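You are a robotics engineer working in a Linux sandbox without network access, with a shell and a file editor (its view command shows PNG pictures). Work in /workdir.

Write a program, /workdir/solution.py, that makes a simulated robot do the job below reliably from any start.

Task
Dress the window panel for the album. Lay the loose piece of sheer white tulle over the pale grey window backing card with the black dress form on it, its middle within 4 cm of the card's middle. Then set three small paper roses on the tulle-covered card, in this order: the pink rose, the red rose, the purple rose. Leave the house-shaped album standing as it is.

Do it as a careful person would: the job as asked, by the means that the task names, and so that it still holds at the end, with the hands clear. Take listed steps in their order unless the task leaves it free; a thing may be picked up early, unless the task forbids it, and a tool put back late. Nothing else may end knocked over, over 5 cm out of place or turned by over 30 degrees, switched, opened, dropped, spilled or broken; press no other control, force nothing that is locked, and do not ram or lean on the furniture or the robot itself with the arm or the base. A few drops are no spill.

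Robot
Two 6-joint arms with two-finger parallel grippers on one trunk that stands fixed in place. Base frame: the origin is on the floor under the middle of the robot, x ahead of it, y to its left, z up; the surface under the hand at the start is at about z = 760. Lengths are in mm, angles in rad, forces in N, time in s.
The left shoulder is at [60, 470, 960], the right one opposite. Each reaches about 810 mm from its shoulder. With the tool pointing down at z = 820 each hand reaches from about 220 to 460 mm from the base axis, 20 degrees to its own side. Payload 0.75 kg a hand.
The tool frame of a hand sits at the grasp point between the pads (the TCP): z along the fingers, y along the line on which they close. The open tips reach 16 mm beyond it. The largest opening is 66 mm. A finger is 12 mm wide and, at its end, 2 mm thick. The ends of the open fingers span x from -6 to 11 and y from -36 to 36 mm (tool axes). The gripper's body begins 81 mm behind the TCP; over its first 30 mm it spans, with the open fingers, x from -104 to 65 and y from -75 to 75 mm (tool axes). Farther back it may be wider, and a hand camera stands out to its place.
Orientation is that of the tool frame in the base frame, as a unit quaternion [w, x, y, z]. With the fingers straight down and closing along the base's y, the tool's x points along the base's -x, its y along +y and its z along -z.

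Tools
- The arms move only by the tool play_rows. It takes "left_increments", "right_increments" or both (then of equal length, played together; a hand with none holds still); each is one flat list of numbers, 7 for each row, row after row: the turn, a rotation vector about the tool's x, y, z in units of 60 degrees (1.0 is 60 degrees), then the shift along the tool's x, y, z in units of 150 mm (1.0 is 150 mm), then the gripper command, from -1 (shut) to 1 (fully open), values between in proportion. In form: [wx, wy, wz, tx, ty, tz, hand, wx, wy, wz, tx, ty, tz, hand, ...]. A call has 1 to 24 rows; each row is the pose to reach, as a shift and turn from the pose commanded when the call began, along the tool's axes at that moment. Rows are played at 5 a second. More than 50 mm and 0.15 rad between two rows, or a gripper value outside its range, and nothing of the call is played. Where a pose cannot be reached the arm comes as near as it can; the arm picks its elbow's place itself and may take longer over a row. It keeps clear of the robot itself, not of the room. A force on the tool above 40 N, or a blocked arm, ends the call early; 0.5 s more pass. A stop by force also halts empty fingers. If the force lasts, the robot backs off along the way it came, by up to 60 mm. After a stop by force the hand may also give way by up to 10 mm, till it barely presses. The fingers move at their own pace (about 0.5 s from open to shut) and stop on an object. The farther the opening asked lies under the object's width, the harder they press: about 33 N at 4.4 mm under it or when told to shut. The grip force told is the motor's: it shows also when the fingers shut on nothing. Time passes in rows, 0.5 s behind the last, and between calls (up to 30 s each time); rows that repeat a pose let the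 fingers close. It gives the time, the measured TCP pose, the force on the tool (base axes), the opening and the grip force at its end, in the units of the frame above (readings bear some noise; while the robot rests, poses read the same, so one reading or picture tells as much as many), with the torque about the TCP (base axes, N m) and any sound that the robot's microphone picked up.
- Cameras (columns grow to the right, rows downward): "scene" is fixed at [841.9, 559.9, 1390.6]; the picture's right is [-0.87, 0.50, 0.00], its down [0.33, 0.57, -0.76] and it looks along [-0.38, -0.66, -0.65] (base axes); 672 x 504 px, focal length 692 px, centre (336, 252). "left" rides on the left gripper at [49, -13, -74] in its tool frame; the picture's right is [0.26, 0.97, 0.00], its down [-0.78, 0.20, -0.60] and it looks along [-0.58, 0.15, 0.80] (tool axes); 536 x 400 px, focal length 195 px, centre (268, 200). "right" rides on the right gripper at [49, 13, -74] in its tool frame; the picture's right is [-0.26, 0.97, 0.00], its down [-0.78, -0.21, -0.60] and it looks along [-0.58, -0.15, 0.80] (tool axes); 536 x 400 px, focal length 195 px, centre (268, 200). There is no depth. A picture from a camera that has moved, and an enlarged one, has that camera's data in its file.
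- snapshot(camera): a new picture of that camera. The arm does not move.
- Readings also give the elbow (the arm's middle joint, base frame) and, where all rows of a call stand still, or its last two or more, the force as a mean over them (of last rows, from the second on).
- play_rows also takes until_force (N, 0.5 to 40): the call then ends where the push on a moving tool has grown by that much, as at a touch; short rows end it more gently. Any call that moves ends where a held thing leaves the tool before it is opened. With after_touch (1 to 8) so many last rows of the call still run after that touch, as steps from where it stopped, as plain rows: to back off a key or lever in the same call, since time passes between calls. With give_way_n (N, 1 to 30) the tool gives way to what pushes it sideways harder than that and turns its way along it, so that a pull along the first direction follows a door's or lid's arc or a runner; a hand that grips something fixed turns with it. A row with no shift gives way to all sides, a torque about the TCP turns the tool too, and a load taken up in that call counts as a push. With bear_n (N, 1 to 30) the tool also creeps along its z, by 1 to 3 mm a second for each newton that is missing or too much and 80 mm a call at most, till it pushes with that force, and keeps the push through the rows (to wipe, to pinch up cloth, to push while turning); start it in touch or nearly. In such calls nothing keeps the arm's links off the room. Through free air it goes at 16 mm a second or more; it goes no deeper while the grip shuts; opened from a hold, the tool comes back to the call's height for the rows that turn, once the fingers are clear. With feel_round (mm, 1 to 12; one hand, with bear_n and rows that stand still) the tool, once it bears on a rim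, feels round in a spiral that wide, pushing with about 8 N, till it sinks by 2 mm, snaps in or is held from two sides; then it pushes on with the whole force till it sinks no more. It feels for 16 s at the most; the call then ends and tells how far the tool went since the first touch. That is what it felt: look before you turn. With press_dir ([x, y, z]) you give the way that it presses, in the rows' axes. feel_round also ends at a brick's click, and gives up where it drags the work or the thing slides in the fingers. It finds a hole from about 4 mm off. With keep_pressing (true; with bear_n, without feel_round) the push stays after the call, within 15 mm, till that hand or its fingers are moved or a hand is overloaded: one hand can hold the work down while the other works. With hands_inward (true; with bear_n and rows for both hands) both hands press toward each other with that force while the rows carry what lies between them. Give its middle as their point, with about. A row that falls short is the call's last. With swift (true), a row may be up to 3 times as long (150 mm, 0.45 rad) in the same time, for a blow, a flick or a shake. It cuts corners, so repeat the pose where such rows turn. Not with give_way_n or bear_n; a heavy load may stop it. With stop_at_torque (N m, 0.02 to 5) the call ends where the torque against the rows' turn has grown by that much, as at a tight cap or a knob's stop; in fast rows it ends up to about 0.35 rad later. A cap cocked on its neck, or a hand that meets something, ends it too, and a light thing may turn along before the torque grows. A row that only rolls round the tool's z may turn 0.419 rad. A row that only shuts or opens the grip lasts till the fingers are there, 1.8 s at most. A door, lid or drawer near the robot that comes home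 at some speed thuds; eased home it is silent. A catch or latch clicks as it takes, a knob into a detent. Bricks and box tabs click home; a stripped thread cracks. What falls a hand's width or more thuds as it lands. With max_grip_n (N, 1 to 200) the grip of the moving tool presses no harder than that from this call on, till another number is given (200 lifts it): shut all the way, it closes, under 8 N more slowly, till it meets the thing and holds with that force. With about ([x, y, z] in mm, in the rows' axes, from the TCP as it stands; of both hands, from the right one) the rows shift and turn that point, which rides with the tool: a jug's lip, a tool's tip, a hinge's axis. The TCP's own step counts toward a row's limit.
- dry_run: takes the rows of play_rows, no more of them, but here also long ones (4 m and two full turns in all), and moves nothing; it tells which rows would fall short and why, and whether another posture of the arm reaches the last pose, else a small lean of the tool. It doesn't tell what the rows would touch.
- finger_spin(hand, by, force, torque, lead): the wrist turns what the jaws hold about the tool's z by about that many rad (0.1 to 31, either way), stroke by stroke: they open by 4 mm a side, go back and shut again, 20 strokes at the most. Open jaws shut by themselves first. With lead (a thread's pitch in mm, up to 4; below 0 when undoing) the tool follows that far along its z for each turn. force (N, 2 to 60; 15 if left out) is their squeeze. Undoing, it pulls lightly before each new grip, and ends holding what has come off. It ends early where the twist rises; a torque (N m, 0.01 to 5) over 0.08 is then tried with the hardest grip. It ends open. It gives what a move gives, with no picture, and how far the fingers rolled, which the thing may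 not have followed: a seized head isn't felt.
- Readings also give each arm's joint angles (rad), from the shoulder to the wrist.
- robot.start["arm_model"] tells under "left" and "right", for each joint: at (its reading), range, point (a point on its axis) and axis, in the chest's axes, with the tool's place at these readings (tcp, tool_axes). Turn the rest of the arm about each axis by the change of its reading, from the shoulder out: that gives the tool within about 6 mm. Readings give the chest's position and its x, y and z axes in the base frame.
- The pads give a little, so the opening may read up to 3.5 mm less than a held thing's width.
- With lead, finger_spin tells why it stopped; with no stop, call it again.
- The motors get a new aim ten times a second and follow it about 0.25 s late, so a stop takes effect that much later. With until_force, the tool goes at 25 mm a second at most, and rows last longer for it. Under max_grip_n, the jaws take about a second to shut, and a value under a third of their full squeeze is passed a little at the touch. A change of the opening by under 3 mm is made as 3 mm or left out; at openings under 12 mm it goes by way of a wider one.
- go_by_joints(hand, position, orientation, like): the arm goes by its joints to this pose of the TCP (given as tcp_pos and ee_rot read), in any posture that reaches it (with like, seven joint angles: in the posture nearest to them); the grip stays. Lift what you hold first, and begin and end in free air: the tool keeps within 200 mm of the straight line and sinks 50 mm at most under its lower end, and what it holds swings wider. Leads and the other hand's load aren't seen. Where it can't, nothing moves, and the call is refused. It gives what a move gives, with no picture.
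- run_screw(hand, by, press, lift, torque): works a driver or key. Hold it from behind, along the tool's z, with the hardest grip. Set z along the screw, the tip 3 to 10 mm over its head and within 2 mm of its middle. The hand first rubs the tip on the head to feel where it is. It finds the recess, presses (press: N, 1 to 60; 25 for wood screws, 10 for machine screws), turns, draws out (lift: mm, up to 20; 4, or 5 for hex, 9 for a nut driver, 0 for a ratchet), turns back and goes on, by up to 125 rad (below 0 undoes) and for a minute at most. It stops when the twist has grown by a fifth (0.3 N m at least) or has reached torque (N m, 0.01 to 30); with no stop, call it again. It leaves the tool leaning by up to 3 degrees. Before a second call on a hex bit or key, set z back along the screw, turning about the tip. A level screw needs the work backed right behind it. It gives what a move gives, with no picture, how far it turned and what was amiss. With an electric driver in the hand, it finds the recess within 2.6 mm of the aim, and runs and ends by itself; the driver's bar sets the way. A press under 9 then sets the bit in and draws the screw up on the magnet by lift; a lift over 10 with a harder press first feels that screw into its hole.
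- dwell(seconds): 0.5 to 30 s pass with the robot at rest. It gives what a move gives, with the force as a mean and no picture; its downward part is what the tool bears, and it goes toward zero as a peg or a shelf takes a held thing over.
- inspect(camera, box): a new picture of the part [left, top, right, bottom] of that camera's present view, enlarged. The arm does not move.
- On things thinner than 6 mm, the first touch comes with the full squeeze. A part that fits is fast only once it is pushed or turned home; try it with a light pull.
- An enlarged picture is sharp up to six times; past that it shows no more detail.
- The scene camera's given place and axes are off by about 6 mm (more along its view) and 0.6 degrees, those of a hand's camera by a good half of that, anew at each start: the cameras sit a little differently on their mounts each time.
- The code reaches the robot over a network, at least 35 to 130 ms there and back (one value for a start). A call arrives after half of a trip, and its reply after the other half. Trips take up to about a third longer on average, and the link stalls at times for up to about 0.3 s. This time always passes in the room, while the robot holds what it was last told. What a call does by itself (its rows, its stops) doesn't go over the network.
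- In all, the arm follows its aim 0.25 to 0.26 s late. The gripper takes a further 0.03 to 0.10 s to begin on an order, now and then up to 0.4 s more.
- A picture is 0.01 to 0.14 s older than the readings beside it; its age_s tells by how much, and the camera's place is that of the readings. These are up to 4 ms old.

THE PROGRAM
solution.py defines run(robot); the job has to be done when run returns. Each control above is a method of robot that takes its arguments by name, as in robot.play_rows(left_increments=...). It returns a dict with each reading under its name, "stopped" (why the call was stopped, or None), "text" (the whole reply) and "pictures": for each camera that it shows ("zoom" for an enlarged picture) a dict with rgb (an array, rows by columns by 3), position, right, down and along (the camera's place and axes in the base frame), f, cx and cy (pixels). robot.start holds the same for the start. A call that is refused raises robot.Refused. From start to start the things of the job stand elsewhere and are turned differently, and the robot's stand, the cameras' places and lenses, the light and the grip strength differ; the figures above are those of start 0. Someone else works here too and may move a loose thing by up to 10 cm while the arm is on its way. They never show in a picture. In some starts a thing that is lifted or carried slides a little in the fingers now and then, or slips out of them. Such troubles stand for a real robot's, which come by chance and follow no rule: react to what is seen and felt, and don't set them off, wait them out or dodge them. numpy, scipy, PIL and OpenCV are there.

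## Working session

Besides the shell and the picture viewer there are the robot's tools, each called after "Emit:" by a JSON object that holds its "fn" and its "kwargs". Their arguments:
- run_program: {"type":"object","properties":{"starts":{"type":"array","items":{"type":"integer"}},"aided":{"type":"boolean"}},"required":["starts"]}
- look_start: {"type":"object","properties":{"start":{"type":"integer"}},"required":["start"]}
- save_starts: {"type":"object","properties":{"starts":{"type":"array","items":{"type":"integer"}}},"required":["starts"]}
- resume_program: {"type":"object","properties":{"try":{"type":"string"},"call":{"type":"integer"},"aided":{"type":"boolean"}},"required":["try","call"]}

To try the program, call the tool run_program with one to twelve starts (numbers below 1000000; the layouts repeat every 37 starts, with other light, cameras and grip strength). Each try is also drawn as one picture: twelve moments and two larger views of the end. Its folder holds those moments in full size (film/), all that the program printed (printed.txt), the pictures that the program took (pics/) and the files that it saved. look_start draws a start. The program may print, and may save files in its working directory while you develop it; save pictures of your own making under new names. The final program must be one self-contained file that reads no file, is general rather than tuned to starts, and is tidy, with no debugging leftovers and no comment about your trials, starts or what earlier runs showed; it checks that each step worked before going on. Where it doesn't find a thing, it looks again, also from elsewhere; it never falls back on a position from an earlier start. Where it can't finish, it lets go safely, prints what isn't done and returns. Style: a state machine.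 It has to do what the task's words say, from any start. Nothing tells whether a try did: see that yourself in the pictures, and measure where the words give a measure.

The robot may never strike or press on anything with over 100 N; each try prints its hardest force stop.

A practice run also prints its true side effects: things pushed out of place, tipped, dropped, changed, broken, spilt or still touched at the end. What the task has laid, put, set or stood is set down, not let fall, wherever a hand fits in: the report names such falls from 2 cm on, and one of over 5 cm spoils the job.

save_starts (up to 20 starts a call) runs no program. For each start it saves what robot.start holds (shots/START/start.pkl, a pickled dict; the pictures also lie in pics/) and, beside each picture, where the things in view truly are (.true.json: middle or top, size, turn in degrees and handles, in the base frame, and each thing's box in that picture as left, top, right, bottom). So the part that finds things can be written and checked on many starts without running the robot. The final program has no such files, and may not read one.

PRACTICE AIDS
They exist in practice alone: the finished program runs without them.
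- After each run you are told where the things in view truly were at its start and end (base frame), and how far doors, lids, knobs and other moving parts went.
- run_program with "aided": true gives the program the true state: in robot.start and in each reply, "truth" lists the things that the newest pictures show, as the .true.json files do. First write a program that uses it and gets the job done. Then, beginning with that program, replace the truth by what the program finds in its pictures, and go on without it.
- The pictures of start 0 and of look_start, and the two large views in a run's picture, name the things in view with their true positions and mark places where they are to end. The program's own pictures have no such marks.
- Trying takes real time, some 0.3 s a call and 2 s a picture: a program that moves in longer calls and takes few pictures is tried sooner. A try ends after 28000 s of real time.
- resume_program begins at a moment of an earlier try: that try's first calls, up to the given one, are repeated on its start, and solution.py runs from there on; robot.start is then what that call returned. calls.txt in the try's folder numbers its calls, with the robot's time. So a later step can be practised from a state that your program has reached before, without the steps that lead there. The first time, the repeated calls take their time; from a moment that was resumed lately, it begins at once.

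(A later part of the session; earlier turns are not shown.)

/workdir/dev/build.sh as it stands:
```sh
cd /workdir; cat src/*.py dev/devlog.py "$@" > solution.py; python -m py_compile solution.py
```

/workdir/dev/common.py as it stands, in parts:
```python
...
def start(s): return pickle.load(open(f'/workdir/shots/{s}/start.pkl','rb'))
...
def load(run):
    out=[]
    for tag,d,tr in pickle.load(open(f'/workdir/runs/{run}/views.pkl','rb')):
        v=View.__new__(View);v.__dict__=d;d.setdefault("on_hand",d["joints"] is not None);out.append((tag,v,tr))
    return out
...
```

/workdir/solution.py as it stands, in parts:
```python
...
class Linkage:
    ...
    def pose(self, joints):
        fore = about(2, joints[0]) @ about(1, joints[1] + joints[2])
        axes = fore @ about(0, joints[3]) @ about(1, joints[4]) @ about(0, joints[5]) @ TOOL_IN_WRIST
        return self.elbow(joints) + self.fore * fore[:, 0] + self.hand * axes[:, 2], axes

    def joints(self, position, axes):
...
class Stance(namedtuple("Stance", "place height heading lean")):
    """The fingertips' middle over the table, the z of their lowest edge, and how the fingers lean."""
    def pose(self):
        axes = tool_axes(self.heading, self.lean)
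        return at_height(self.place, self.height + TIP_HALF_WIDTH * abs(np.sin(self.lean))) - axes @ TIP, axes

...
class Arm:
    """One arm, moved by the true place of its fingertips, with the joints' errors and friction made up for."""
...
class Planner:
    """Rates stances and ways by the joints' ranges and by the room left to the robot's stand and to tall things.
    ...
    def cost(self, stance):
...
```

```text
Not done: set the red rose, set the purple rose (the red rose is out of reach).

start 126: the program ran to its end; ended at 395 s after 278 calls; force stops 0; side effects: none; picture: runs/033_start126/film.png
truly, at the start (base frame, mm): tulle piece middle [304.0, 17.0, 763.0], its own corners [[258.0, 71.0, 760.0], [266.0, -36.0, 760.0], [348.0, -36.0, 760.0], [340.0, 71.0, 760.0]], 100% lying open; window backing top [467.0, 22.0, 763.0], turned -92.0 degrees; paper rose middle [343.0, 167.0, 764.0], turned -48.0 degrees; paper rose middle [514.0, 346.0, 764.0], turned -9.0 degrees; paper rose middle [388.0, 292.0, 764.0], turned -123.0 degrees; mini album middle [529.0, -200.0, 866.0], turned 20.0 degrees; large tulle bow knot middle [494.0, -243.0, 954.0], turned to -0.2 degrees (shut 0.0, open 188.0); large tulle bow middle [492.0, -253.0, 956.0], its own corners [[549.0, -241.0, 946.0], [481.0, -259.0, 978.0], [467.0, -267.0, 923.0], [440.0, -266.0, 932.0]], 33% lying open; dotted album page middle [528.0, -199.0, 850.0], turned to 2.8 degrees (shut 0.0, open 255.0); flowered album page middle [531.0, -216.0, 850.0], turned to 9.6 degrees (shut 0.0, open 255.0); striped album page middle [529.0, -222.0, 847.0], turned to 8.5 degrees (shut 0.0, open 255.0); small tulle bow middle [580.0, -232.0, 969.0], its own corners [[560.0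, -246.0, 995.0], [579.0, -239.0, 999.0], [603.0, -234.0, 994.0], [549.0, -248.0, 987.0]], 23% lying open; small tulle bow knot middle [580.0, -228.0, 954.0], turned to -0.1 degrees (shut 0.0, open 188.0); album cover middle [539.0, -252.0, 860.0], turned to 24.8 degrees (shut 0.0, open 255.0); window backing middle [467.0, 22.0, 762.0], turned -90.0 degrees; craft mat top [527.0, -68.0, 761.0], turned -90.0 degrees
truly, at the end (base frame, mm): tulle piece middle [484.0, 22.0, 767.0], its own corners [[443.0, 79.0, 764.0], [448.0, -29.0, 763.0], [515.0, -35.0, 766.0], [524.0, 69.0, 764.0]], 96% lying open; window backing top [467.0, 22.0, 763.0], turned -92.0 degrees; paper rose middle [464.0, 53.0, 768.0], turned -7.0 degrees; paper rose middle [457.0, 23.0, 768.0], turned -25.0 degrees; paper rose middle [455.0, -10.0, 767.0], turned -38.0 degrees; mini album middle [529.0, -200.0, 866.0], turned 21.0 degrees; large tulle bow middle [492.0, -253.0, 956.0], its own corners [[549.0, -241.0, 946.0], [481.0, -259.0, 978.0], [467.0, -267.0, 923.0], [440.0, -266.0, 932.0]], 33% lying open; large tulle bow knot middle [494.0, -243.0, 954.0], turned to -0.2 degrees (shut 0.0, open 188.0); small tulle bow middle [580.0, -232.0, 969.0], its own corners [[560.0, -246.0, 995.0], [579.0, -239.0, 999.0], [603.0, -234.0, 994.0], [549.0, -248.0, 987.0]], 23% lying open; album cover middle [539.0, -252.0, 860.0], turned to 24.8 degrees (shut 0.0, open 255.0); small tulle bow knot middle [580.0, -228.0, 954.0], turned to -0.1 degrees (shut 0.0, open 188.0); striped album page middle [529.0, -222.0, 847.0], turned to 8.4 degrees (shut 0.0, open 255.0); flowered album page middle [531.0, -216.0, 850.0], turned to 9.6 degrees (shut 0.0, open 255.0); window frame middle [554.0, 605.0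, 761.0], turned -93.0 degrees; dotted album page middle [528.0, -199.0, 850.0], turned to 2.7 degrees (shut 0.0, open 255.0)
truly, parts that move: large tulle bow knot turns from 0 (shut) to 188 (open) degrees: -0.2 at the start, -0.2 to -0.2 on the way, -0.2 at the end; dotted album page turns from 0 (shut) to 255 (open) degrees: 2.8 at the start, 2.7 to 2.8 on the way, 2.7 at the end; flowered album page turns from 0 (shut) to 255 (open) degrees: 9.6 at the start, 9.6 to 9.6 on the way, 9.6 at the end; striped album page turns from 0 (shut) to 255 (open) degrees: 8.5 at the start, 8.4 to 8.5 on the way, 8.4 at the end; small tulle bow knot turns from 0 (shut) to 188 (open) degrees: -0.1 at the start, -0.1 to -0.1 on the way, -0.1 at the end; album cover turns from 0 (shut) to 255 (open) degrees: 24.8 at the start, 24.8 to 24.8 on the way, 24.8 at the end

start 127: the program ran to its end; ended at 235 s after 147 calls; force stops 0; side effects: none; picture: runs/033_start127/film.png
truly, at the start (base frame, mm): tulle piece middle [304.0, -33.0, 763.0], its own corners [[258.0, 21.0, 760.0], [266.0, -86.0, 760.0], [348.0, -86.0, 760.0], [340.0, 21.0, 760.0]], 100% lying open; window backing top [467.0, -28.0, 763.0], turned -92.0 degrees; paper rose middle [363.0, 275.0, 764.0], turned -63.0 degrees; paper rose middle [589.0, 214.0, 764.0], turned -121.0 degrees; paper rose middle [478.0, 306.0, 764.0], turned 61.0 degrees; mini album middle [607.0, -309.0, 866.0], turned 161.0 degrees; album twine middle [513.0, -262.0, 861.0]; small tulle bow middle [588.0, -252.0, 969.0], its own corners [[613.0, -254.0, 995.0], [593.0, -248.0, 999.0], [571.0, -236.0, 994.0], [622.0, -259.0, 987.0]], 23% lying open; small tulle bow knot middle [586.0, -256.0,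 954.0], turned to -0.0 degrees (shut 0.0, open 188.0); craft mat top [527.0, -118.0, 761.0], turned -90.0 degrees; window backing middle [467.0, -28.0, 762.0], turned -90.0 degrees; album cover middle [632.0, -263.0, 860.0], turned to 24.8 degrees (shut 0.0, open 255.0); dotted album page middle [607.0, -311.0, 850.0], turned to 2.8 degrees (shut 0.0, open 255.0); flowered album page middle [615.0, -295.0, 850.0], turned to 9.6 degrees (shut 0.0, open 255.0); striped album page middle [621.0, -292.0, 847.0], turned to 8.4 degrees (shut 0.0, open 255.0); large tulle bow middle [669.0, -291.0, 956.0], its own corners [[618.0, -265.0, 946.0], [682.0, -294.0, 978.0], [698.0, -297.0, 924.0], [718.0, -314.0, 932.0]], 32% lying open
truly, at the end (base frame, mm): tulle piece middle [477.0, -19.0, 767.0], its own corners [[435.0, 37.0, 763.0], [442.0, -70.0, 763.0], [509.0, -75.0, 769.0], [516.0, 30.0, 764.0]], 96% lying open; window backing top [467.0, -28.0, 763.0], turned -92.0 degrees; paper rose middle [449.0, -3.0, 771.0], turned 21.0 degrees; paper rose middle [453.0, -29.0, 768.0], turned -144.0 degrees; paper rose middle [457.0, -62.0, 768.0], turned 129.0 degrees; mini album middle [607.0, -309.0, 866.0], turned 161.0 degrees; small tulle bow middle [588.0, -252.0, 969.0], its own corners [[613.0, -254.0, 995.0], [593.0, -248.0, 999.0], [571.0, -236.0, 994.0], [622.0, -259.0, 987.0]], 23% lying open; striped photo flap middle [569.0, -291.0, 826.0], turned to 0.0 degrees (shut 0.0, open 165.0); dotted album page middle [607.0, -311.0, 850.0], turned to 2.8 degrees (shut 0.0, open 255.0); flowered album page middle [615.0, -295.0, 850.0], turned to 9.6 degrees (shut 0.0, open 255.0); striped album page middle [621.0, -292.0, 847.0], turned to 8.4 degrees (shut 0.0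, open 255.0); large tulle bow middle [669.0, -291.0, 956.0], its own corners [[618.0, -265.0, 946.0], [682.0, -294.0, 978.0], [698.0, -297.0, 923.0], [718.0, -314.0, 932.0]], 32% lying open; album cover middle [632.0, -263.0, 860.0], turned to 24.8 degrees (shut 0.0, open 255.0)
truly, parts that move: small tulle bow knot turns from 0 (shut) to 188 (open) degrees: -0 at the start, -0 to -0 on the way, -0 at the end; album cover turns from 0 (shut) to 255 (open) degrees: 24.8 at the start, 24.8 to 24.8 on the way, 24.8 at the end; dotted album page turns from 0 (shut) to 255 (open) degrees: 2.8 at the start, 2.8 to 2.8 on the way, 2.8 at the end; flowered album page turns from 0 (shut) to 255 (open) degrees: 9.6 at the start, 9.6 to 9.6 on the way, 9.6 at the end; striped album page turns from 0 (shut) to 255 (open) degrees: 8.4 at the start, 8.4 to 8.4 on the way, 8.4 at the end; striped photo flap turns from 0 (shut) to 165 (open) degrees: 0 at the start, 0 to 0 on the way, 0 at the end; desk lamp head turns from 0 (shut) to 50 (open) degrees: 0 at the start, 0 to 0 on the way, 0 at the end

start 128: the program ran to its end; ended at 228 s after 145 calls; force stops 0; side effects: none; picture: runs/033_start128/film.png
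truly, at the start (base frame, mm): tulle piece middle [304.0, -33.0, 763.0], its own corners [[258.0, 21.0, 760.0], [266.0, -86.0, 760.0], [348.0, -86.0, 760.0], [340.0, 21.0, 760.0]], 100% lying open; window backing top [467.0, -28.0, 763.0], turned -92.0 degrees; paper rose middle [443.0, 296.0, 764.0], turned -7.0 degrees; paper rose middle [643.0, 186.0, 764.0], turned -37.0 degrees; paper rose middle [381.0, 166.0, 764.0], turned 173.0 degrees; mini album middle [624.0, -279.0, 866.0], turned -60.0 degrees; large tulle bow middle [565.0, -251.0, 956.0], its own corners [[587.0, -305.0, 946.0], [558.0, -241.0, 978.0], [548.0, -228.0, 923.0], [544.0, -202.0, 932.0]], 32% lying open; large tulle bow knot middle [575.0, -251.0, 954.0], turned to -0.2 degrees (shut 0.0, open 188.0); album cover middle [575.0, -298.0, 860.0], turned to 24.8 degrees (shut 0.0, open 255.0); small tulle bow middle [601.0, -335.0, 969.0], its own corners [[583.0, -317.0, 995.0], [594.0, -334.0, 999.0], [603.0, -357.0, 994.0], [580.0, -307.0, 987.0]], 23% lying open; small tulle bow knot middle [605.0, -333.0, 954.0], turned to -0.1 degrees (shut 0.0, open 188.0); card tag middle [585.0, -242.0, 825.0], turned -70.0 degrees; striped album page middle [602.0, -282.0, 847.0], turned to 8.5 degrees (shut 0.0, open 255.0); flowered album page middle [609.0, -284.0, 850.0], turned to 9.6 degrees (shut 0.0, open 255.0); craft mat top [527.0, -118.0, 761.0], turned -90.0 degrees; dotted album page middle [625.0, -277.0, 850.0], turned to 2.7 degrees (shut 0.0, open 255.0)
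truly, at the end (base frame, mm): tulle piece middle [478.0, -22.0, 766.0], its own corners [[428.0, 27.0, 764.0], [449.0, -78.0, 763.0], [519.0, -74.0, 768.0], [510.0, 32.0, 763.0]], 100% lying open; window backing top [467.0, -28.0, 763.0], turned -92.0 degrees; paper rose middle [454.0, -7.0, 768.0], turned 2.0 degrees; paper rose middle [455.0, -30.0, 768.0], turned -52.0 degrees; paper rose middle [467.0, -61.0, 768.0], turned -161.0 degrees; mini album middle [624.0, -279.0, 866.0], turned -60.0 degrees; small tulle bow middle [601.0, -335.0, 969.0], its own corners [[583.0, -317.0, 995.0], [594.0, -334.0, 999.0], [603.0, -357.0, 994.0], [580.0, -307.0, 987.0]], 23% lying open; small tulle bow knot middle [605.0, -333.0, 954.0], turned to -0.1 degrees (shut 0.0, open 188.0); large tulle bow middle [565.0, -251.0, 956.0], its own corners [[587.0, -305.0, 946.0], [558.0, -241.0, 978.0], [548.0, -228.0, 923.0], [544.0, -202.0, 932.0]], 32% lying open; large tulle bow knot middle [575.0, -251.0, 954.0], turned to -0.2 degrees (shut 0.0, open 188.0); album cover middle [575.0, -298.0, 860.0], turned to 24.9 degrees (shut 0.0, open 255.0); window frame middle [554.0, 555.0, 761.0], turned -93.0 degrees; striped album page middle [602.0, -282.0, 847.0], turned to 8.4 degrees (shut 0.0, open 255.0); flowered album page middle [609.0, -284.0, 850.0], turned to 9.6 degrees (shut 0.0, open 255.0); pink photo flap middle [621.0, -324.0, 829.0], turned to -0.0 degrees (shut 0.0, open 165.0); album twine middle [664.0, -376.0, 861.0]
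truly, parts that move: large tulle bow knot turns from 0 (shut) to 188 (open) degrees: -0.2 at the start, -0.2 to -0.2 on the way, -0.2 at the end; album cover turns from 0 (shut) to 255 (open) degrees: 24.8 at the start, 24.8 to 24.9 on the way, 24.9 at the end; small tulle bow knot turns from 0 (shut) to 188 (open) degrees: -0.1 at the start, -0.1 to -0.1 on the way, -0.1 at the end; striped album page turns from 0 (shut) to 255 (open) degrees: 8.5 at the start, 8.4 to 8.5 on the way, 8.4 at the end; flowered album page turns from 0 (shut) to 255 (open) degrees: 9.6 at the start, 9.6 to 9.6 on the way, 9.6 at the end; dotted album page turns from 0 (shut) to 255 (open) degrees: 2.7 at the start, 2.7 to 2.7 on the way, 2.7 at the end; pink photo flap turns from 0 (shut) to 165 (open) degrees: -0 at the start, -0 to -0 on the way, -0 at the end; desk lamp head turns from 0 (shut) to 50 (open) degrees: 0 at the start, 0 to 0 on the way, 0 at the end

start 129: the program ran to its end; ended at 215 s after 141 calls; force stops 0; side effects: none; picture: runs/033_start129/film.png
truly, at the start (base frame, mm): tulle piece middle [304.0, 17.0, 763.0], its own corners [[258.0, 71.0, 760.0], [266.0, -36.0, 760.0], [348.0, -36.0, 760.0], [340.0, 71.0, 760.0]], 100% lying open; window backing top [467.0, 22.0, 763.0], turned -92.0 degrees; paper rose middle [472.0, 281.0, 764.0], turned -98.0 degrees; paper rose middle [548.0, 220.0, 764.0], turned 121.0 degrees; paper rose middle [475.0, 362.0, 764.0], turned -149.0 degrees; mini album middle [621.0, -271.0, 866.0], turned -173.0 degrees; small tulle bow middle [578.0, -228.0, 969.0], its own corners [[602.0, -219.0, 995.0], [581.0, -222.0, 999.0], [557.0, -221.0, 994.0], [612.0, -219.0, 987.0]], 23% lying open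; small tulle bow knot middle [578.0, -232.0, 954.0], turned to -0.2 degrees (shut 0.0, open 188.0); album twine middle [516.0, -270.0, 861.0]; window backing middle [467.0, 22.0, 762.0], turned -90.0 degrees; craft mat top [527.0, -68.0, 761.0], turned -90.0 degrees; album cover middle [623.0, -218.0, 860.0], turned to 24.8 degrees (shut 0.0, open 255.0); striped photo flap middle [579.0, -271.0, 826.0], turned to 0.0 degrees (shut 0.0, open 165.0); large tulle bow knot middle [665.0, -237.0, 954.0], turned to -0.2 degrees (shut 0.0, open 188.0); flowered album page middle [622.0, -255.0, 850.0], turned to 9.6 degrees (shut 0.0, open 255.0); large tulle bow middle [669.0, -228.0, 956.0], its own corners [[611.0, -226.0, 946.0], [681.0, -225.0, 978.0], [697.0, -221.0, 923.0], [722.0, -227.0, 932.0]], 34% lying open
truly, at the end (base frame, mm): tulle piece middle [480.0, 26.0, 767.0], its own corners [[431.0, 77.0, 763.0], [449.0, -29.0, 763.0], [523.0, -24.0, 773.0], [514.0, 79.0, 763.0]], 99% lying open; window backing top [467.0, 22.0, 763.0], turned -92.0 degrees; paper rose middle [445.0, 50.0, 769.0], turned -113.0 degrees; paper rose middle [455.0, 20.0, 768.0], turned 100.0 degrees; paper rose middle [462.0, -12.0, 768.0], turned 179.0 degrees; mini album middle [621.0, -271.0, 866.0], turned -173.0 degrees; album twine middle [516.0, -270.0, 861.0]; small tulle bow middle [578.0, -228.0, 969.0], its own corners [[602.0, -219.0, 995.0], [581.0, -222.0, 999.0], [557.0, -221.0, 994.0], [612.0, -219.0, 987.0]], 23% lying open; small tulle bow knot middle [578.0, -232.0, 954.0], turned to -0.2 degrees (shut 0.0, open 188.0); window frame middle [554.0, 605.0, 761.0], turned -93.0 degrees; dotted album page middle [622.0, -273.0, 850.0], turned to 2.7 degrees (shut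 0.0, open 255.0); flowered album page middle [622.0, -255.0, 850.0], turned to 9.6 degrees (shut 0.0, open 255.0); large tulle bow knot middle [665.0, -237.0, 954.0], turned to -0.2 degrees (shut 0.0, open 188.0); striped album page middle [626.0, -250.0, 847.0], turned to 8.4 degrees (shut 0.0, open 255.0); album cover middle [623.0, -218.0, 860.0], turned to 24.8 degrees (shut 0.0, open 255.0); large tulle bow middle [669.0, -228.0, 956.0], its own corners [[611.0, -226.0, 946.0], [681.0, -225.0, 978.0], [697.0, -221.0, 923.0], [722.0, -227.0, 932.0]], 34% lying open
truly, parts that move: small tulle bow knot turns from 0 (shut) to 188 (open) degrees: -0.2 at the start, -0.2 to -0.2 on the way, -0.2 at the end; album cover turns from 0 (shut) to 255 (open) degrees: 24.8 at the start, 24.8 to 24.8 on the way, 24.8 at the end; striped photo flap turns from 0 (shut) to 165 (open) degrees: 0 at the start, 0 to 0 on the way, 0 at the end; large tulle bow knot turns from 0 (shut) to 188 (open) degrees: -0.2 at the start, -0.2 to -0.2 on the way, -0.2 at the end; flowered album page turns from 0 (shut) to 255 (open) degrees: 9.6 at the start, 9.6 to 9.6 on the way, 9.6 at the end; dotted album page turns from 0 (shut) to 255 (open) degrees: 2.8 at the start, 2.7 to 2.8 on the way, 2.7 at the end; striped album page turns from 0 (shut) to 255 (open) degrees: 8.5 at the start, 8.4 to 8.5 on the way, 8.4 at the end; desk lamp head turns from 0 (shut) to 50 (open) degrees: 0 at the start, 0 to 0 on the way, 0 at the end

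start 130: the program ran to its end; ended at 221 s after 147 calls; force stops 0; side effects: none; picture: runs/033_start130/film.png
truly, at the start (base frame, mm): tulle piece middle [304.0, 17.0, 763.0], its own corners [[258.0, 71.0, 760.0], [266.0, -36.0, 760.0], [348.0, -36.0, 760.0], [340.0, 71.0, 760.0]], 100% lying open; window backing top [467.0, 22.0, 763.0], turned -92.0 degrees; paper rose middle [342.0, 284.0, 764.0], turned 15.0 degrees; paper rose middle [594.0, 240.0, 764.0], turned -159.0 degrees; paper rose middle [356.0, 199.0, 764.0], turned -36.0 degrees; mini album middle [659.0, -123.0, 866.0], turned -100.0 degrees; small tulle bow middle [606.0, -152.0, 969.0], its own corners [[604.0, -127.0, 995.0], [600.0, -147.0, 999.0], [593.0, -170.0, 994.0], [607.0, -117.0, 987.0]], 23% lying open; small tulle bow knot middle [610.0, -153.0, 954.0], turned to -0.2 degrees (shut 0.0, open 188.0); album cover middle [609.0, -106.0, 860.0], turned to 24.8 degrees (shut 0.0, open 255.0); craft mat top [527.0, -68.0, 761.0], turned -90.0 degrees; large tulle bow middle [631.0, -65.0, 956.0], its own corners [[613.0, -120.0, 946.0], [632.0, -52.0, 978.0], [632.0, -36.0, 923.0], [646.0, -14.0, 932.0]], 31% lying open; large tulle bow knot middle [639.0, -71.0, 954.0], turned to -0.3 degrees (shut 0.0, open 188.0); pink photo flap middle [628.0, -157.0, 829.0], turned to -0.0 degrees (shut 0.0, open 165.0); window backing middle [467.0, 22.0, 762.0], turned -90.0 degrees; striped album page middle [640.0, -112.0, 847.0], turned to 8.5 degrees (shut 0.0, open 255.0); flowered album page middle [644.0, -117.0, 850.0], turned to 9.6 degrees (shut 0.0, open 255.0)
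truly, at the end (base frame, mm): tulle piece middle [479.0, 20.0, 767.0], its own corners [[441.0, 79.0, 764.0], [440.0, -29.0, 763.0], [508.0, -38.0, 768.0], [522.0, 65.0, 765.0]], 95% lying open; window backing top [467.0, 22.0, 763.0], turned -92.0 degrees; paper rose middle [461.0, 48.0, 768.0], turned 99.0 degrees; paper rose middle [460.0, 26.0, 768.0], turned -177.0 degrees; paper rose middle [458.0, -6.0, 768.0], turned 6.0 degrees; mini album middle [659.0, -123.0, 866.0], turned -100.0 degrees; small tulle bow middle [606.0, -152.0, 969.0], its own corners [[604.0, -127.0, 995.0], [600.0, -147.0, 999.0], [593.0, -170.0, 994.0], [607.0, -117.0, 987.0]], 23% lying open; small tulle bow knot middle [610.0, -153.0, 954.0], turned to -0.2 degrees (shut 0.0, open 188.0)
truly, parts that move: small tulle bow knot turns from 0 (shut) to 188 (open) degrees: -0.2 at the start, -0.2 to -0.2 on the way, -0.2 at the end; album cover turns from 0 (shut) to 255 (open) degrees: 24.8 at the start, 24.8 to 24.8 on the way, 24.8 at the end; large tulle bow knot turns from 0 (shut) to 188 (open) degrees: -0.3 at the start, -0.3 to -0.3 on the way, -0.3 at the end; pink photo flap turns from 0 (shut) to 165 (open) degrees: -0 at the start, -0 to -0 on the way, -0 at the end; striped album page turns from 0 (shut) to 255 (open) degrees: 8.5 at the start, 8.5 to 8.5 on the way, 8.5 at the end; flowered album page turns from 0 (shut) to 255 (open) degrees: 9.6 at the start, 9.6 to 9.6 on the way, 9.6 at the end; dotted album page turns from 0 (shut) to 255 (open) degrees: 2.8 at the start, 2.8 to 2.8 on the way, 2.8 at the end; desk lamp head turns from 0 (shut) to 50 (open) degrees: 0 at the start, 0 to 0 on the way, 0 at the end

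start 131: the program ran to its end; ended at 240 s after 153 calls; force stops 0; side effects: none; picture: runs/033_start131/film.png
truly, at the start (base frame, mm): tulle piece middle [304.0, 67.0, 763.0], its own corners [[258.0, 121.0, 760.0], [266.0, 14.0, 760.0], [348.0, 14.0, 760.0], [340.0, 121.0, 760.0]], 100% lying open; window backing top [467.0, 72.0, 763.0], turned -92.0 degrees; paper rose middle [416.0, 406.0, 764.0], turned -125.0 degrees; paper rose middle [587.0, 381.0, 764.0], turned -101.0 degrees; paper rose middle [255.0, 252.0, 764.0], turned -178.0 degrees; mini album middle [624.0, -146.0, 866.0], turned 48.0 degrees; window backing middle [467.0, 72.0, 762.0], turned -90.0 degrees; large tulle bow knot middle [613.0, -201.0, 954.0], turned to -0.2 degrees (shut 0.0, open 188.0); large tulle bow middle [617.0, -210.0, 956.0], its own corners [[661.0, -173.0, 946.0], [610.0, -221.0, 978.0], [601.0, -234.0, 923.0], [577.0, -246.0, 932.0]], 31% lying open; craft mat top [527.0, -18.0, 761.0], turned -90.0 degrees; dotted album page middle [623.0, -146.0, 850.0], turned to 2.8 degrees (shut 0.0, open 255.0); flowered album page middle [634.0, -159.0, 850.0], turned to 9.6 degrees (shut 0.0, open 255.0); striped album page middle [635.0, -165.0, 847.0], turned to 8.4 degrees (shut 0.0, open 255.0); small tulle bow middle [685.0, -150.0, 969.0], its own corners [[673.0, -173.0, 995.0], [687.0, -157.0, 999.0], [705.0, -141.0, 994.0], [665.0, -179.0, 987.0]], 23% lying open; small tulle bow knot middle [682.0, -147.0, 954.0], turned to -0.1 degrees (shut 0.0, open 188.0); album cover middle [658.0, -187.0, 860.0], turned to 24.8 degrees (shut 0.0, open 255.0)
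truly, at the end (base frame, mm): tulle piece middle [482.0, 71.0, 768.0], its own corners [[451.0, 134.0, 764.0], [436.0, 27.0, 763.0], [503.0, 9.0, 767.0], [530.0, 110.0, 766.0]], 98% lying open; window backing top [467.0, 72.0, 763.0], turned -92.0 degrees; paper rose middle [463.0, 96.0, 768.0], turned -68.0 degrees; paper rose middle [457.0, 67.0, 768.0], turned -136.0 degrees; paper rose middle [449.0, 42.0, 768.0], turned -95.0 degrees; mini album middle [624.0, -146.0, 866.0], turned 48.0 degrees; large tulle bow middle [617.0, -210.0, 956.0], its own corners [[661.0, -173.0, 946.0], [610.0, -221.0, 978.0], [601.0, -234.0, 923.0], [577.0, -246.0, 932.0]], 31% lying open; large tulle bow knot middle [613.0, -201.0, 954.0], turned to -0.2 degrees (shut 0.0, open 188.0)
truly, parts that move: large tulle bow knot turns from 0 (shut) to 188 (open) degrees: -0.2 at the start, -0.2 to -0.2 on the way, -0.2 at the end; dotted album page turns from 0 (shut) to 255 (open) degrees: 2.8 at the start, 2.7 to 2.8 on the way, 2.7 at the end; flowered album page turns from 0 (shut) to 255 (open) degrees: 9.6 at the start, 9.6 to 9.6 on the way, 9.6 at the end; striped album page turns from 0 (shut) to 255 (open) degrees: 8.4 at the start, 8.4 to 8.4 on the way, 8.4 at the end; small tulle bow knot turns from 0 (shut) to 188 (open) degrees: -0.1 at the start, -0.1 to -0.1 on the way, -0.1 at the end; album cover turns from 0 (shut) to 255 (open) degrees: 24.8 at the start, 24.8 to 24.8 on the way, 24.8 at the end; striped photo flap turns from 0 (shut) to 165 (open) degrees: 0 at the start, 0 to 0 on the way, 0 at the end; desk lamp head turns from 0 (shut) to 50 (open) degrees: 0 at the start, 0 to 0 on the way, 0 at the end
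```

View /workdir/runs/033_start125/film.png

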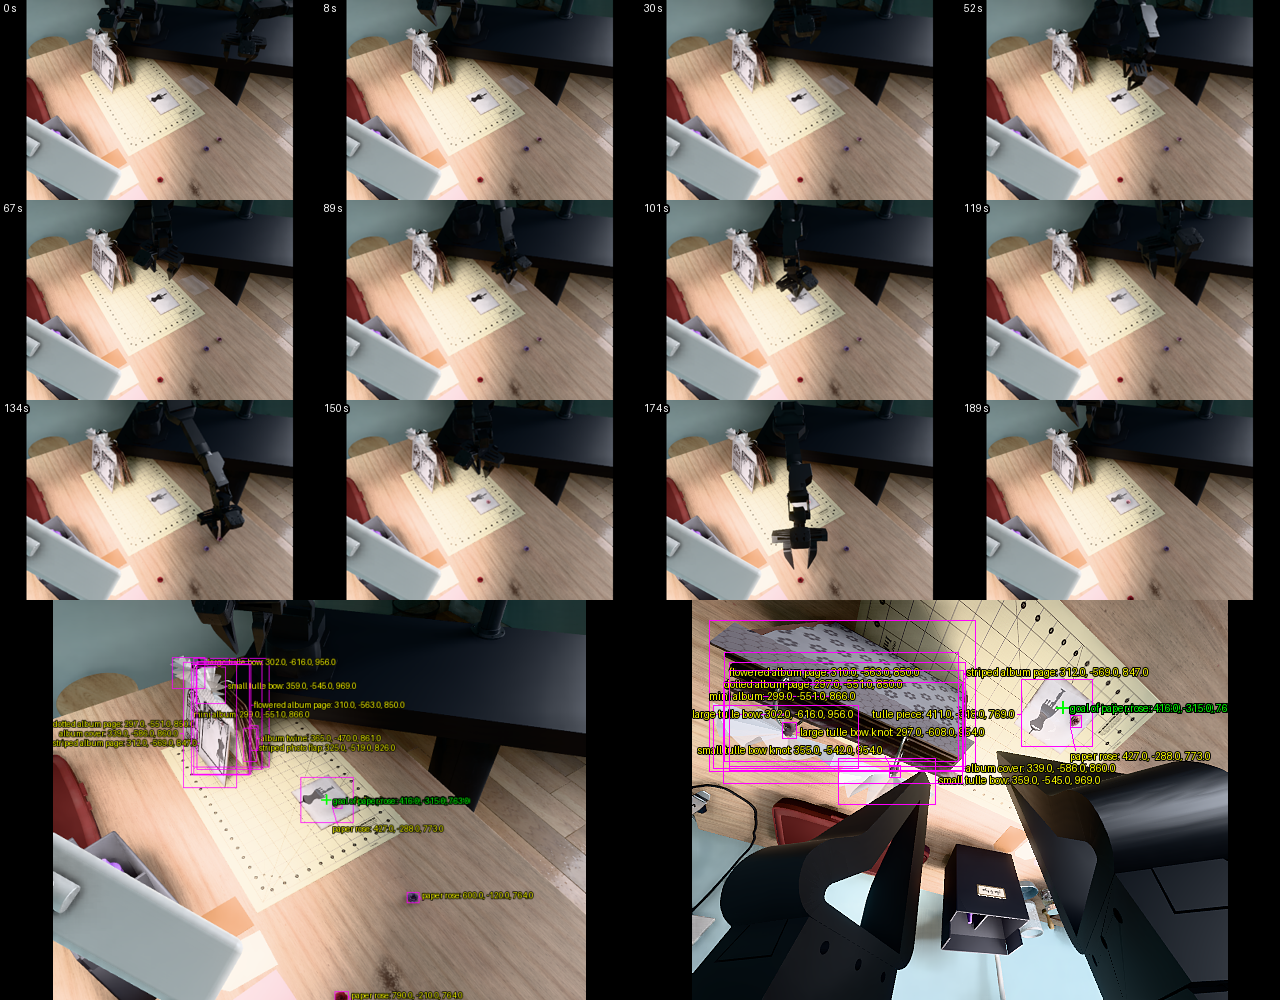

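```bash
cd /workdir; cp solution.py /tmp/solution_033.py; head -c 900 runs/033_start125/calls.txt; echo ...; grep -n -i 'stop\|force' runs/033_start125/calls.txt | cut -c1-300; tail -32 runs/033_start125/calls.txt | cut -c1-200; ls runs/033_start125/pics | grep png | tr '\n' ' '
```

```text
1 5.4 s play_rows
2 6.3 s play_rows
3 7.9 s play_rows
4 7.9 s snapshot
5 15.5 s play_rows
6 15.5 s snapshot
7 17.7 s play_rows
8 17.7 s snapshot
9 19.9 s play_rows
10 19.9 s snapshot
11 22.1 s play_rows
12 22.1 s snapshot
13 24.3 s play_rows
14 24.4 s snapshot
15 26.5 s play_rows
16 26.6 s snapshot
17 30.4 s play_rows
18 30.4 s snapshot
19 33.9 s play_rows
20 33.9 s snapshot
21 34.0 s inspect
22 42.9 s play_rows
23 43.0 s snapshot
24 46.9 s play_rows
25 46.9 s snapshot
26 52.1 s play_rows
27 52.1 s snapshot
28 56.1 s play_rows
29 56.1 s snapshot
30 65.5 s play_rows
31 65.5 s snapshot
32 65.6 s inspect
33 67.0 s snapshot
34 71.2 s play_rows
35 71.3 s snapshot
36 71.3 s inspect
37 72.9 s play_rows
38 74.9 s play_rows
39 74.9 s snapshot
40 75.0 s inspect
41 76.5 s play_rows
42 77.4 s play_rows
43 78.4 s play_rows
44 79.3 s play_rows
45 80.3 s play_rows
46 81.2 s play_rows
47 82.2 s play_row...
91 146.3 s play_rows
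92 148.2 s play_rows
93 150.2 s play_rows
94 151.5 s play_rows
95 151.6 s snapshot
96 151.6 s inspect
97 154.5 s play_rows
98 157.9 s play_rows
99 157.9 s snapshot
100 159.5 s play_rows
101 159.5 s snapshot
102 160.9 s play_rows
103 161.8 s play_rows
104 162.8 s play_rows
105 163.7 s play_rows
106 166.3 s play_rows
107 167.4 s play_rows
108 169.1 s play_rows
109 170.5 s play_rows
110 172.3 s play_rows
111 172.3 s snapshot
112 173.6 s play_rows
113 173.7 s snapshot
114 177.0 s play_rows
115 178.3 s play_rows
116 178.3 s snapshot
117 179.8 s play_rows
118 182.7 s play_rows
119 182.8 s snapshot
120 184.6 s play_rows
121 184.6 s snapshot
122 189.4 s play_rows
000_left.png 000_right.png 000_scene.png 005_scene.png 008_right.png 010_right.png 012_right.png 015_right.png 017_right.png 019_right.png 022_right.png 024_right.png 025_zoom.png 028_right.png 030_right.png 033_right.png 035_right.png 038_right.png 039_zoom.png 040_scene.png 042_right.png 043_zoom.png 047_right.png 048_zoom.png 064_right.png 065_zoom.png 077_right.png 078_zoom.png 079_scene.png 081_right.png 084_right.png 088_right.png 091_right.png 113_right.png 114_zoom.png 117_right.png 120_right.png 131_right.png 133_scene.png 136_right.png 139_right.png 142_right.png 
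```

```bash
cd /workdir; cat > dev/mont.py <<'EOF'
import sys
from PIL import Image,ImageDraw
d=sys.argv[1];names=sys.argv[3:];cols=int(sys.argv[2]);W=1400//cols;H=W*3//4
m=Image.new('RGB',(W*cols,H*((len(names)+cols-1)//cols)))
import glob
for i,n in enumerate(names):
    f=sorted(glob.glob(f'/workdir/runs/{d}/pics/{n}*.png'))[0]
    a=Image.open(f).convert('RGB').resize((W,H),Image.LANCZOS);ImageDraw.Draw(a).text((3,3),n,fill=(255,255,0));m.paste(a,(i%cols*W,i//cols*H))
m.save('/workdir/dev/m2.png')
EOF
python dev/mont.py 033_start125 3 117 120 131 136 139 142; sed -n 96,122p runs/033_start125/calls.txt | tr '\n' ';'; ls runs/033_start125/film
```

```text
96 151.6 s inspect;97 154.5 s play_rows;98 157.9 s play_rows;99 157.9 s snapshot;100 159.5 s play_rows;101 159.5 s snapshot;102 160.9 s play_rows;103 161.8 s play_rows;104 162.8 s play_rows;105 163.7 s play_rows;106 166.3 s play_rows;107 167.4 s play_rows;108 169.1 s play_rows;109 170.5 s play_rows;110 172.3 s play_rows;111 172.3 s snapshot;112 173.6 s play_rows;113 173.7 s snapshot;114 177.0 s play_rows;115 178.3 s play_rows;116 178.3 s snapshot;117 179.8 s play_rows;118 182.7 s play_rows;119 182.8 s snapshot;120 184.6 s play_rows;121 184.6 s snapshot;122 189.4 s play_rows;00_0s.png
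01_8s.png
02_30s.png
03_52s.png
04_67s.png
05_89s.png
06_101s.png
07_119s.png
08_134s.png
09_150s.png
10_174s.png
11_189s.png
```

View /workdir/dev/m2.png

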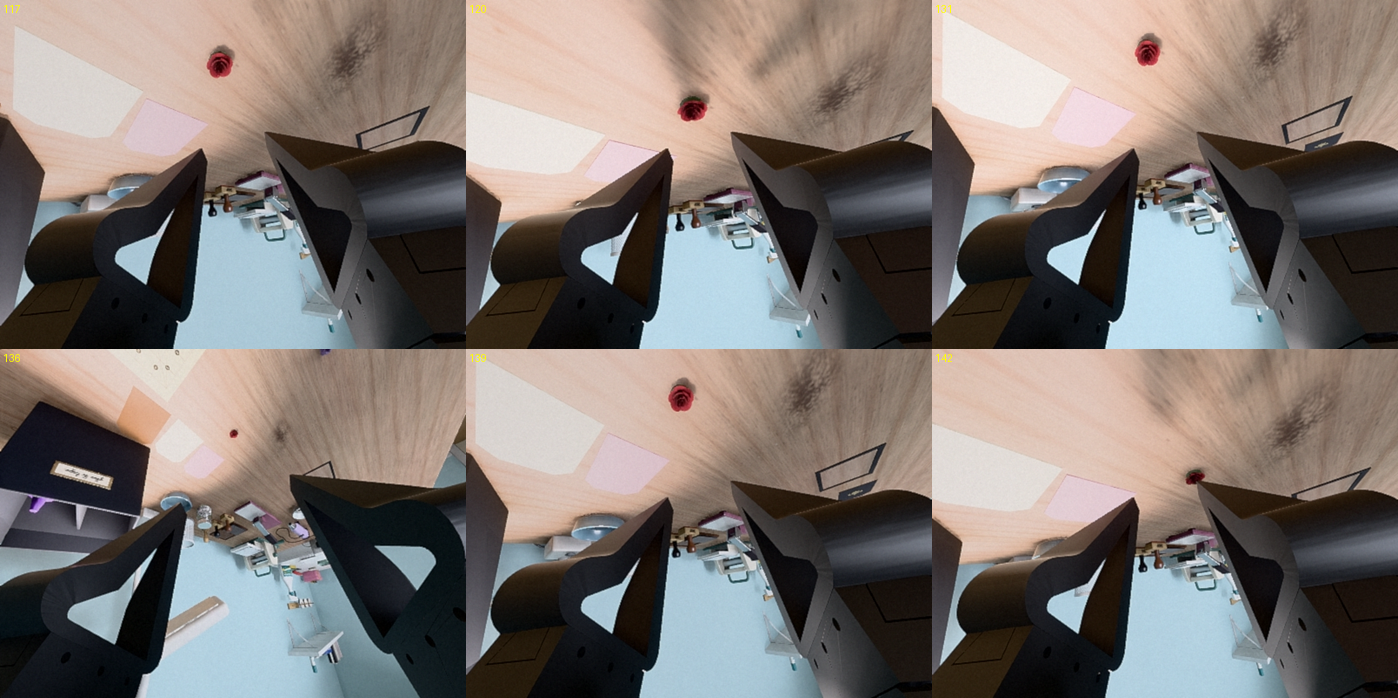

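```bash
cd /workdir; sh dev/build.sh; python - <<'EOF'
import pickle,numpy as np,os
os.chdir('/tmp')
import sys;sys.path.insert(0,'/workdir')
import solution as S
st=pickle.load(open('/workdir/shots/14/start.pkl','rb'))
class R: start=st
a=S.Arm(R,'right');L=a.linkage;print(L.shoulder,L.upper,L.fore,L.hand);print(st['arm_model']['right']['range'])
P=S.Planner(a)
np.set_printoptions(precision=2)
for lean in (35,39,43,47,51,55,59,63):
    best=None
    for d in range(600,860,2):
        s=S.Stance(L.shoulder[:2]+[d,0],761,0,np.radians(lean))
        c=P.cost(s)
        if np.isfinite(c):best=(d,round(c,1),L.joints(*s.pose()))
    p,ax=s.pose();low=(p+P.skin@ax.T)
    print(lean,best,'lowest bulge',low[-12:,2].min()-760)
EOF
```

```text
[  60.  -469.9  960. ] 305.80729226099237 299.9729821167233 199.80873354285595
[[-3.05433, 3.05433], [-1.81514, 1.22173], [0.0, 0.0], [0.03491, 3.10669], [-3.05433, 3.05433], [-1.8326, 2.19911], [-3.05433, 3.05433]]
35 (712, np.float64(1.0), array([ 0.  , -0.19,  0.45,  0.  ,  0.7 ,  0.  ])) lowest bulge 40.76073646407235
39 (722, np.float64(0.8), array([ 0.  , -0.19,  0.48,  0.  ,  0.61,  0.  ])) lowest bulge 34.16591176413317
43 (730, np.float64(0.6), array([ 0.  , -0.2 ,  0.52,  0.  ,  0.5 ,  0.  ])) lowest bulge 27.40950607590503
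47 (738, np.float64(0.7), array([ 0.  , -0.19,  0.54,  0.  ,  0.4 ,  0.  ])) lowest bulge 20.524435928749313
51 (742, np.float64(1.5), array([ 0.  , -0.2 ,  0.6 ,  0.  ,  0.28,  0.  ])) lowest bulge 13.544244692338111
55 None lowest bulge 6.502939156728871
59 None lowest bulge -0.5651761452984374
63 None lowest bulge -7.625666066476583
```

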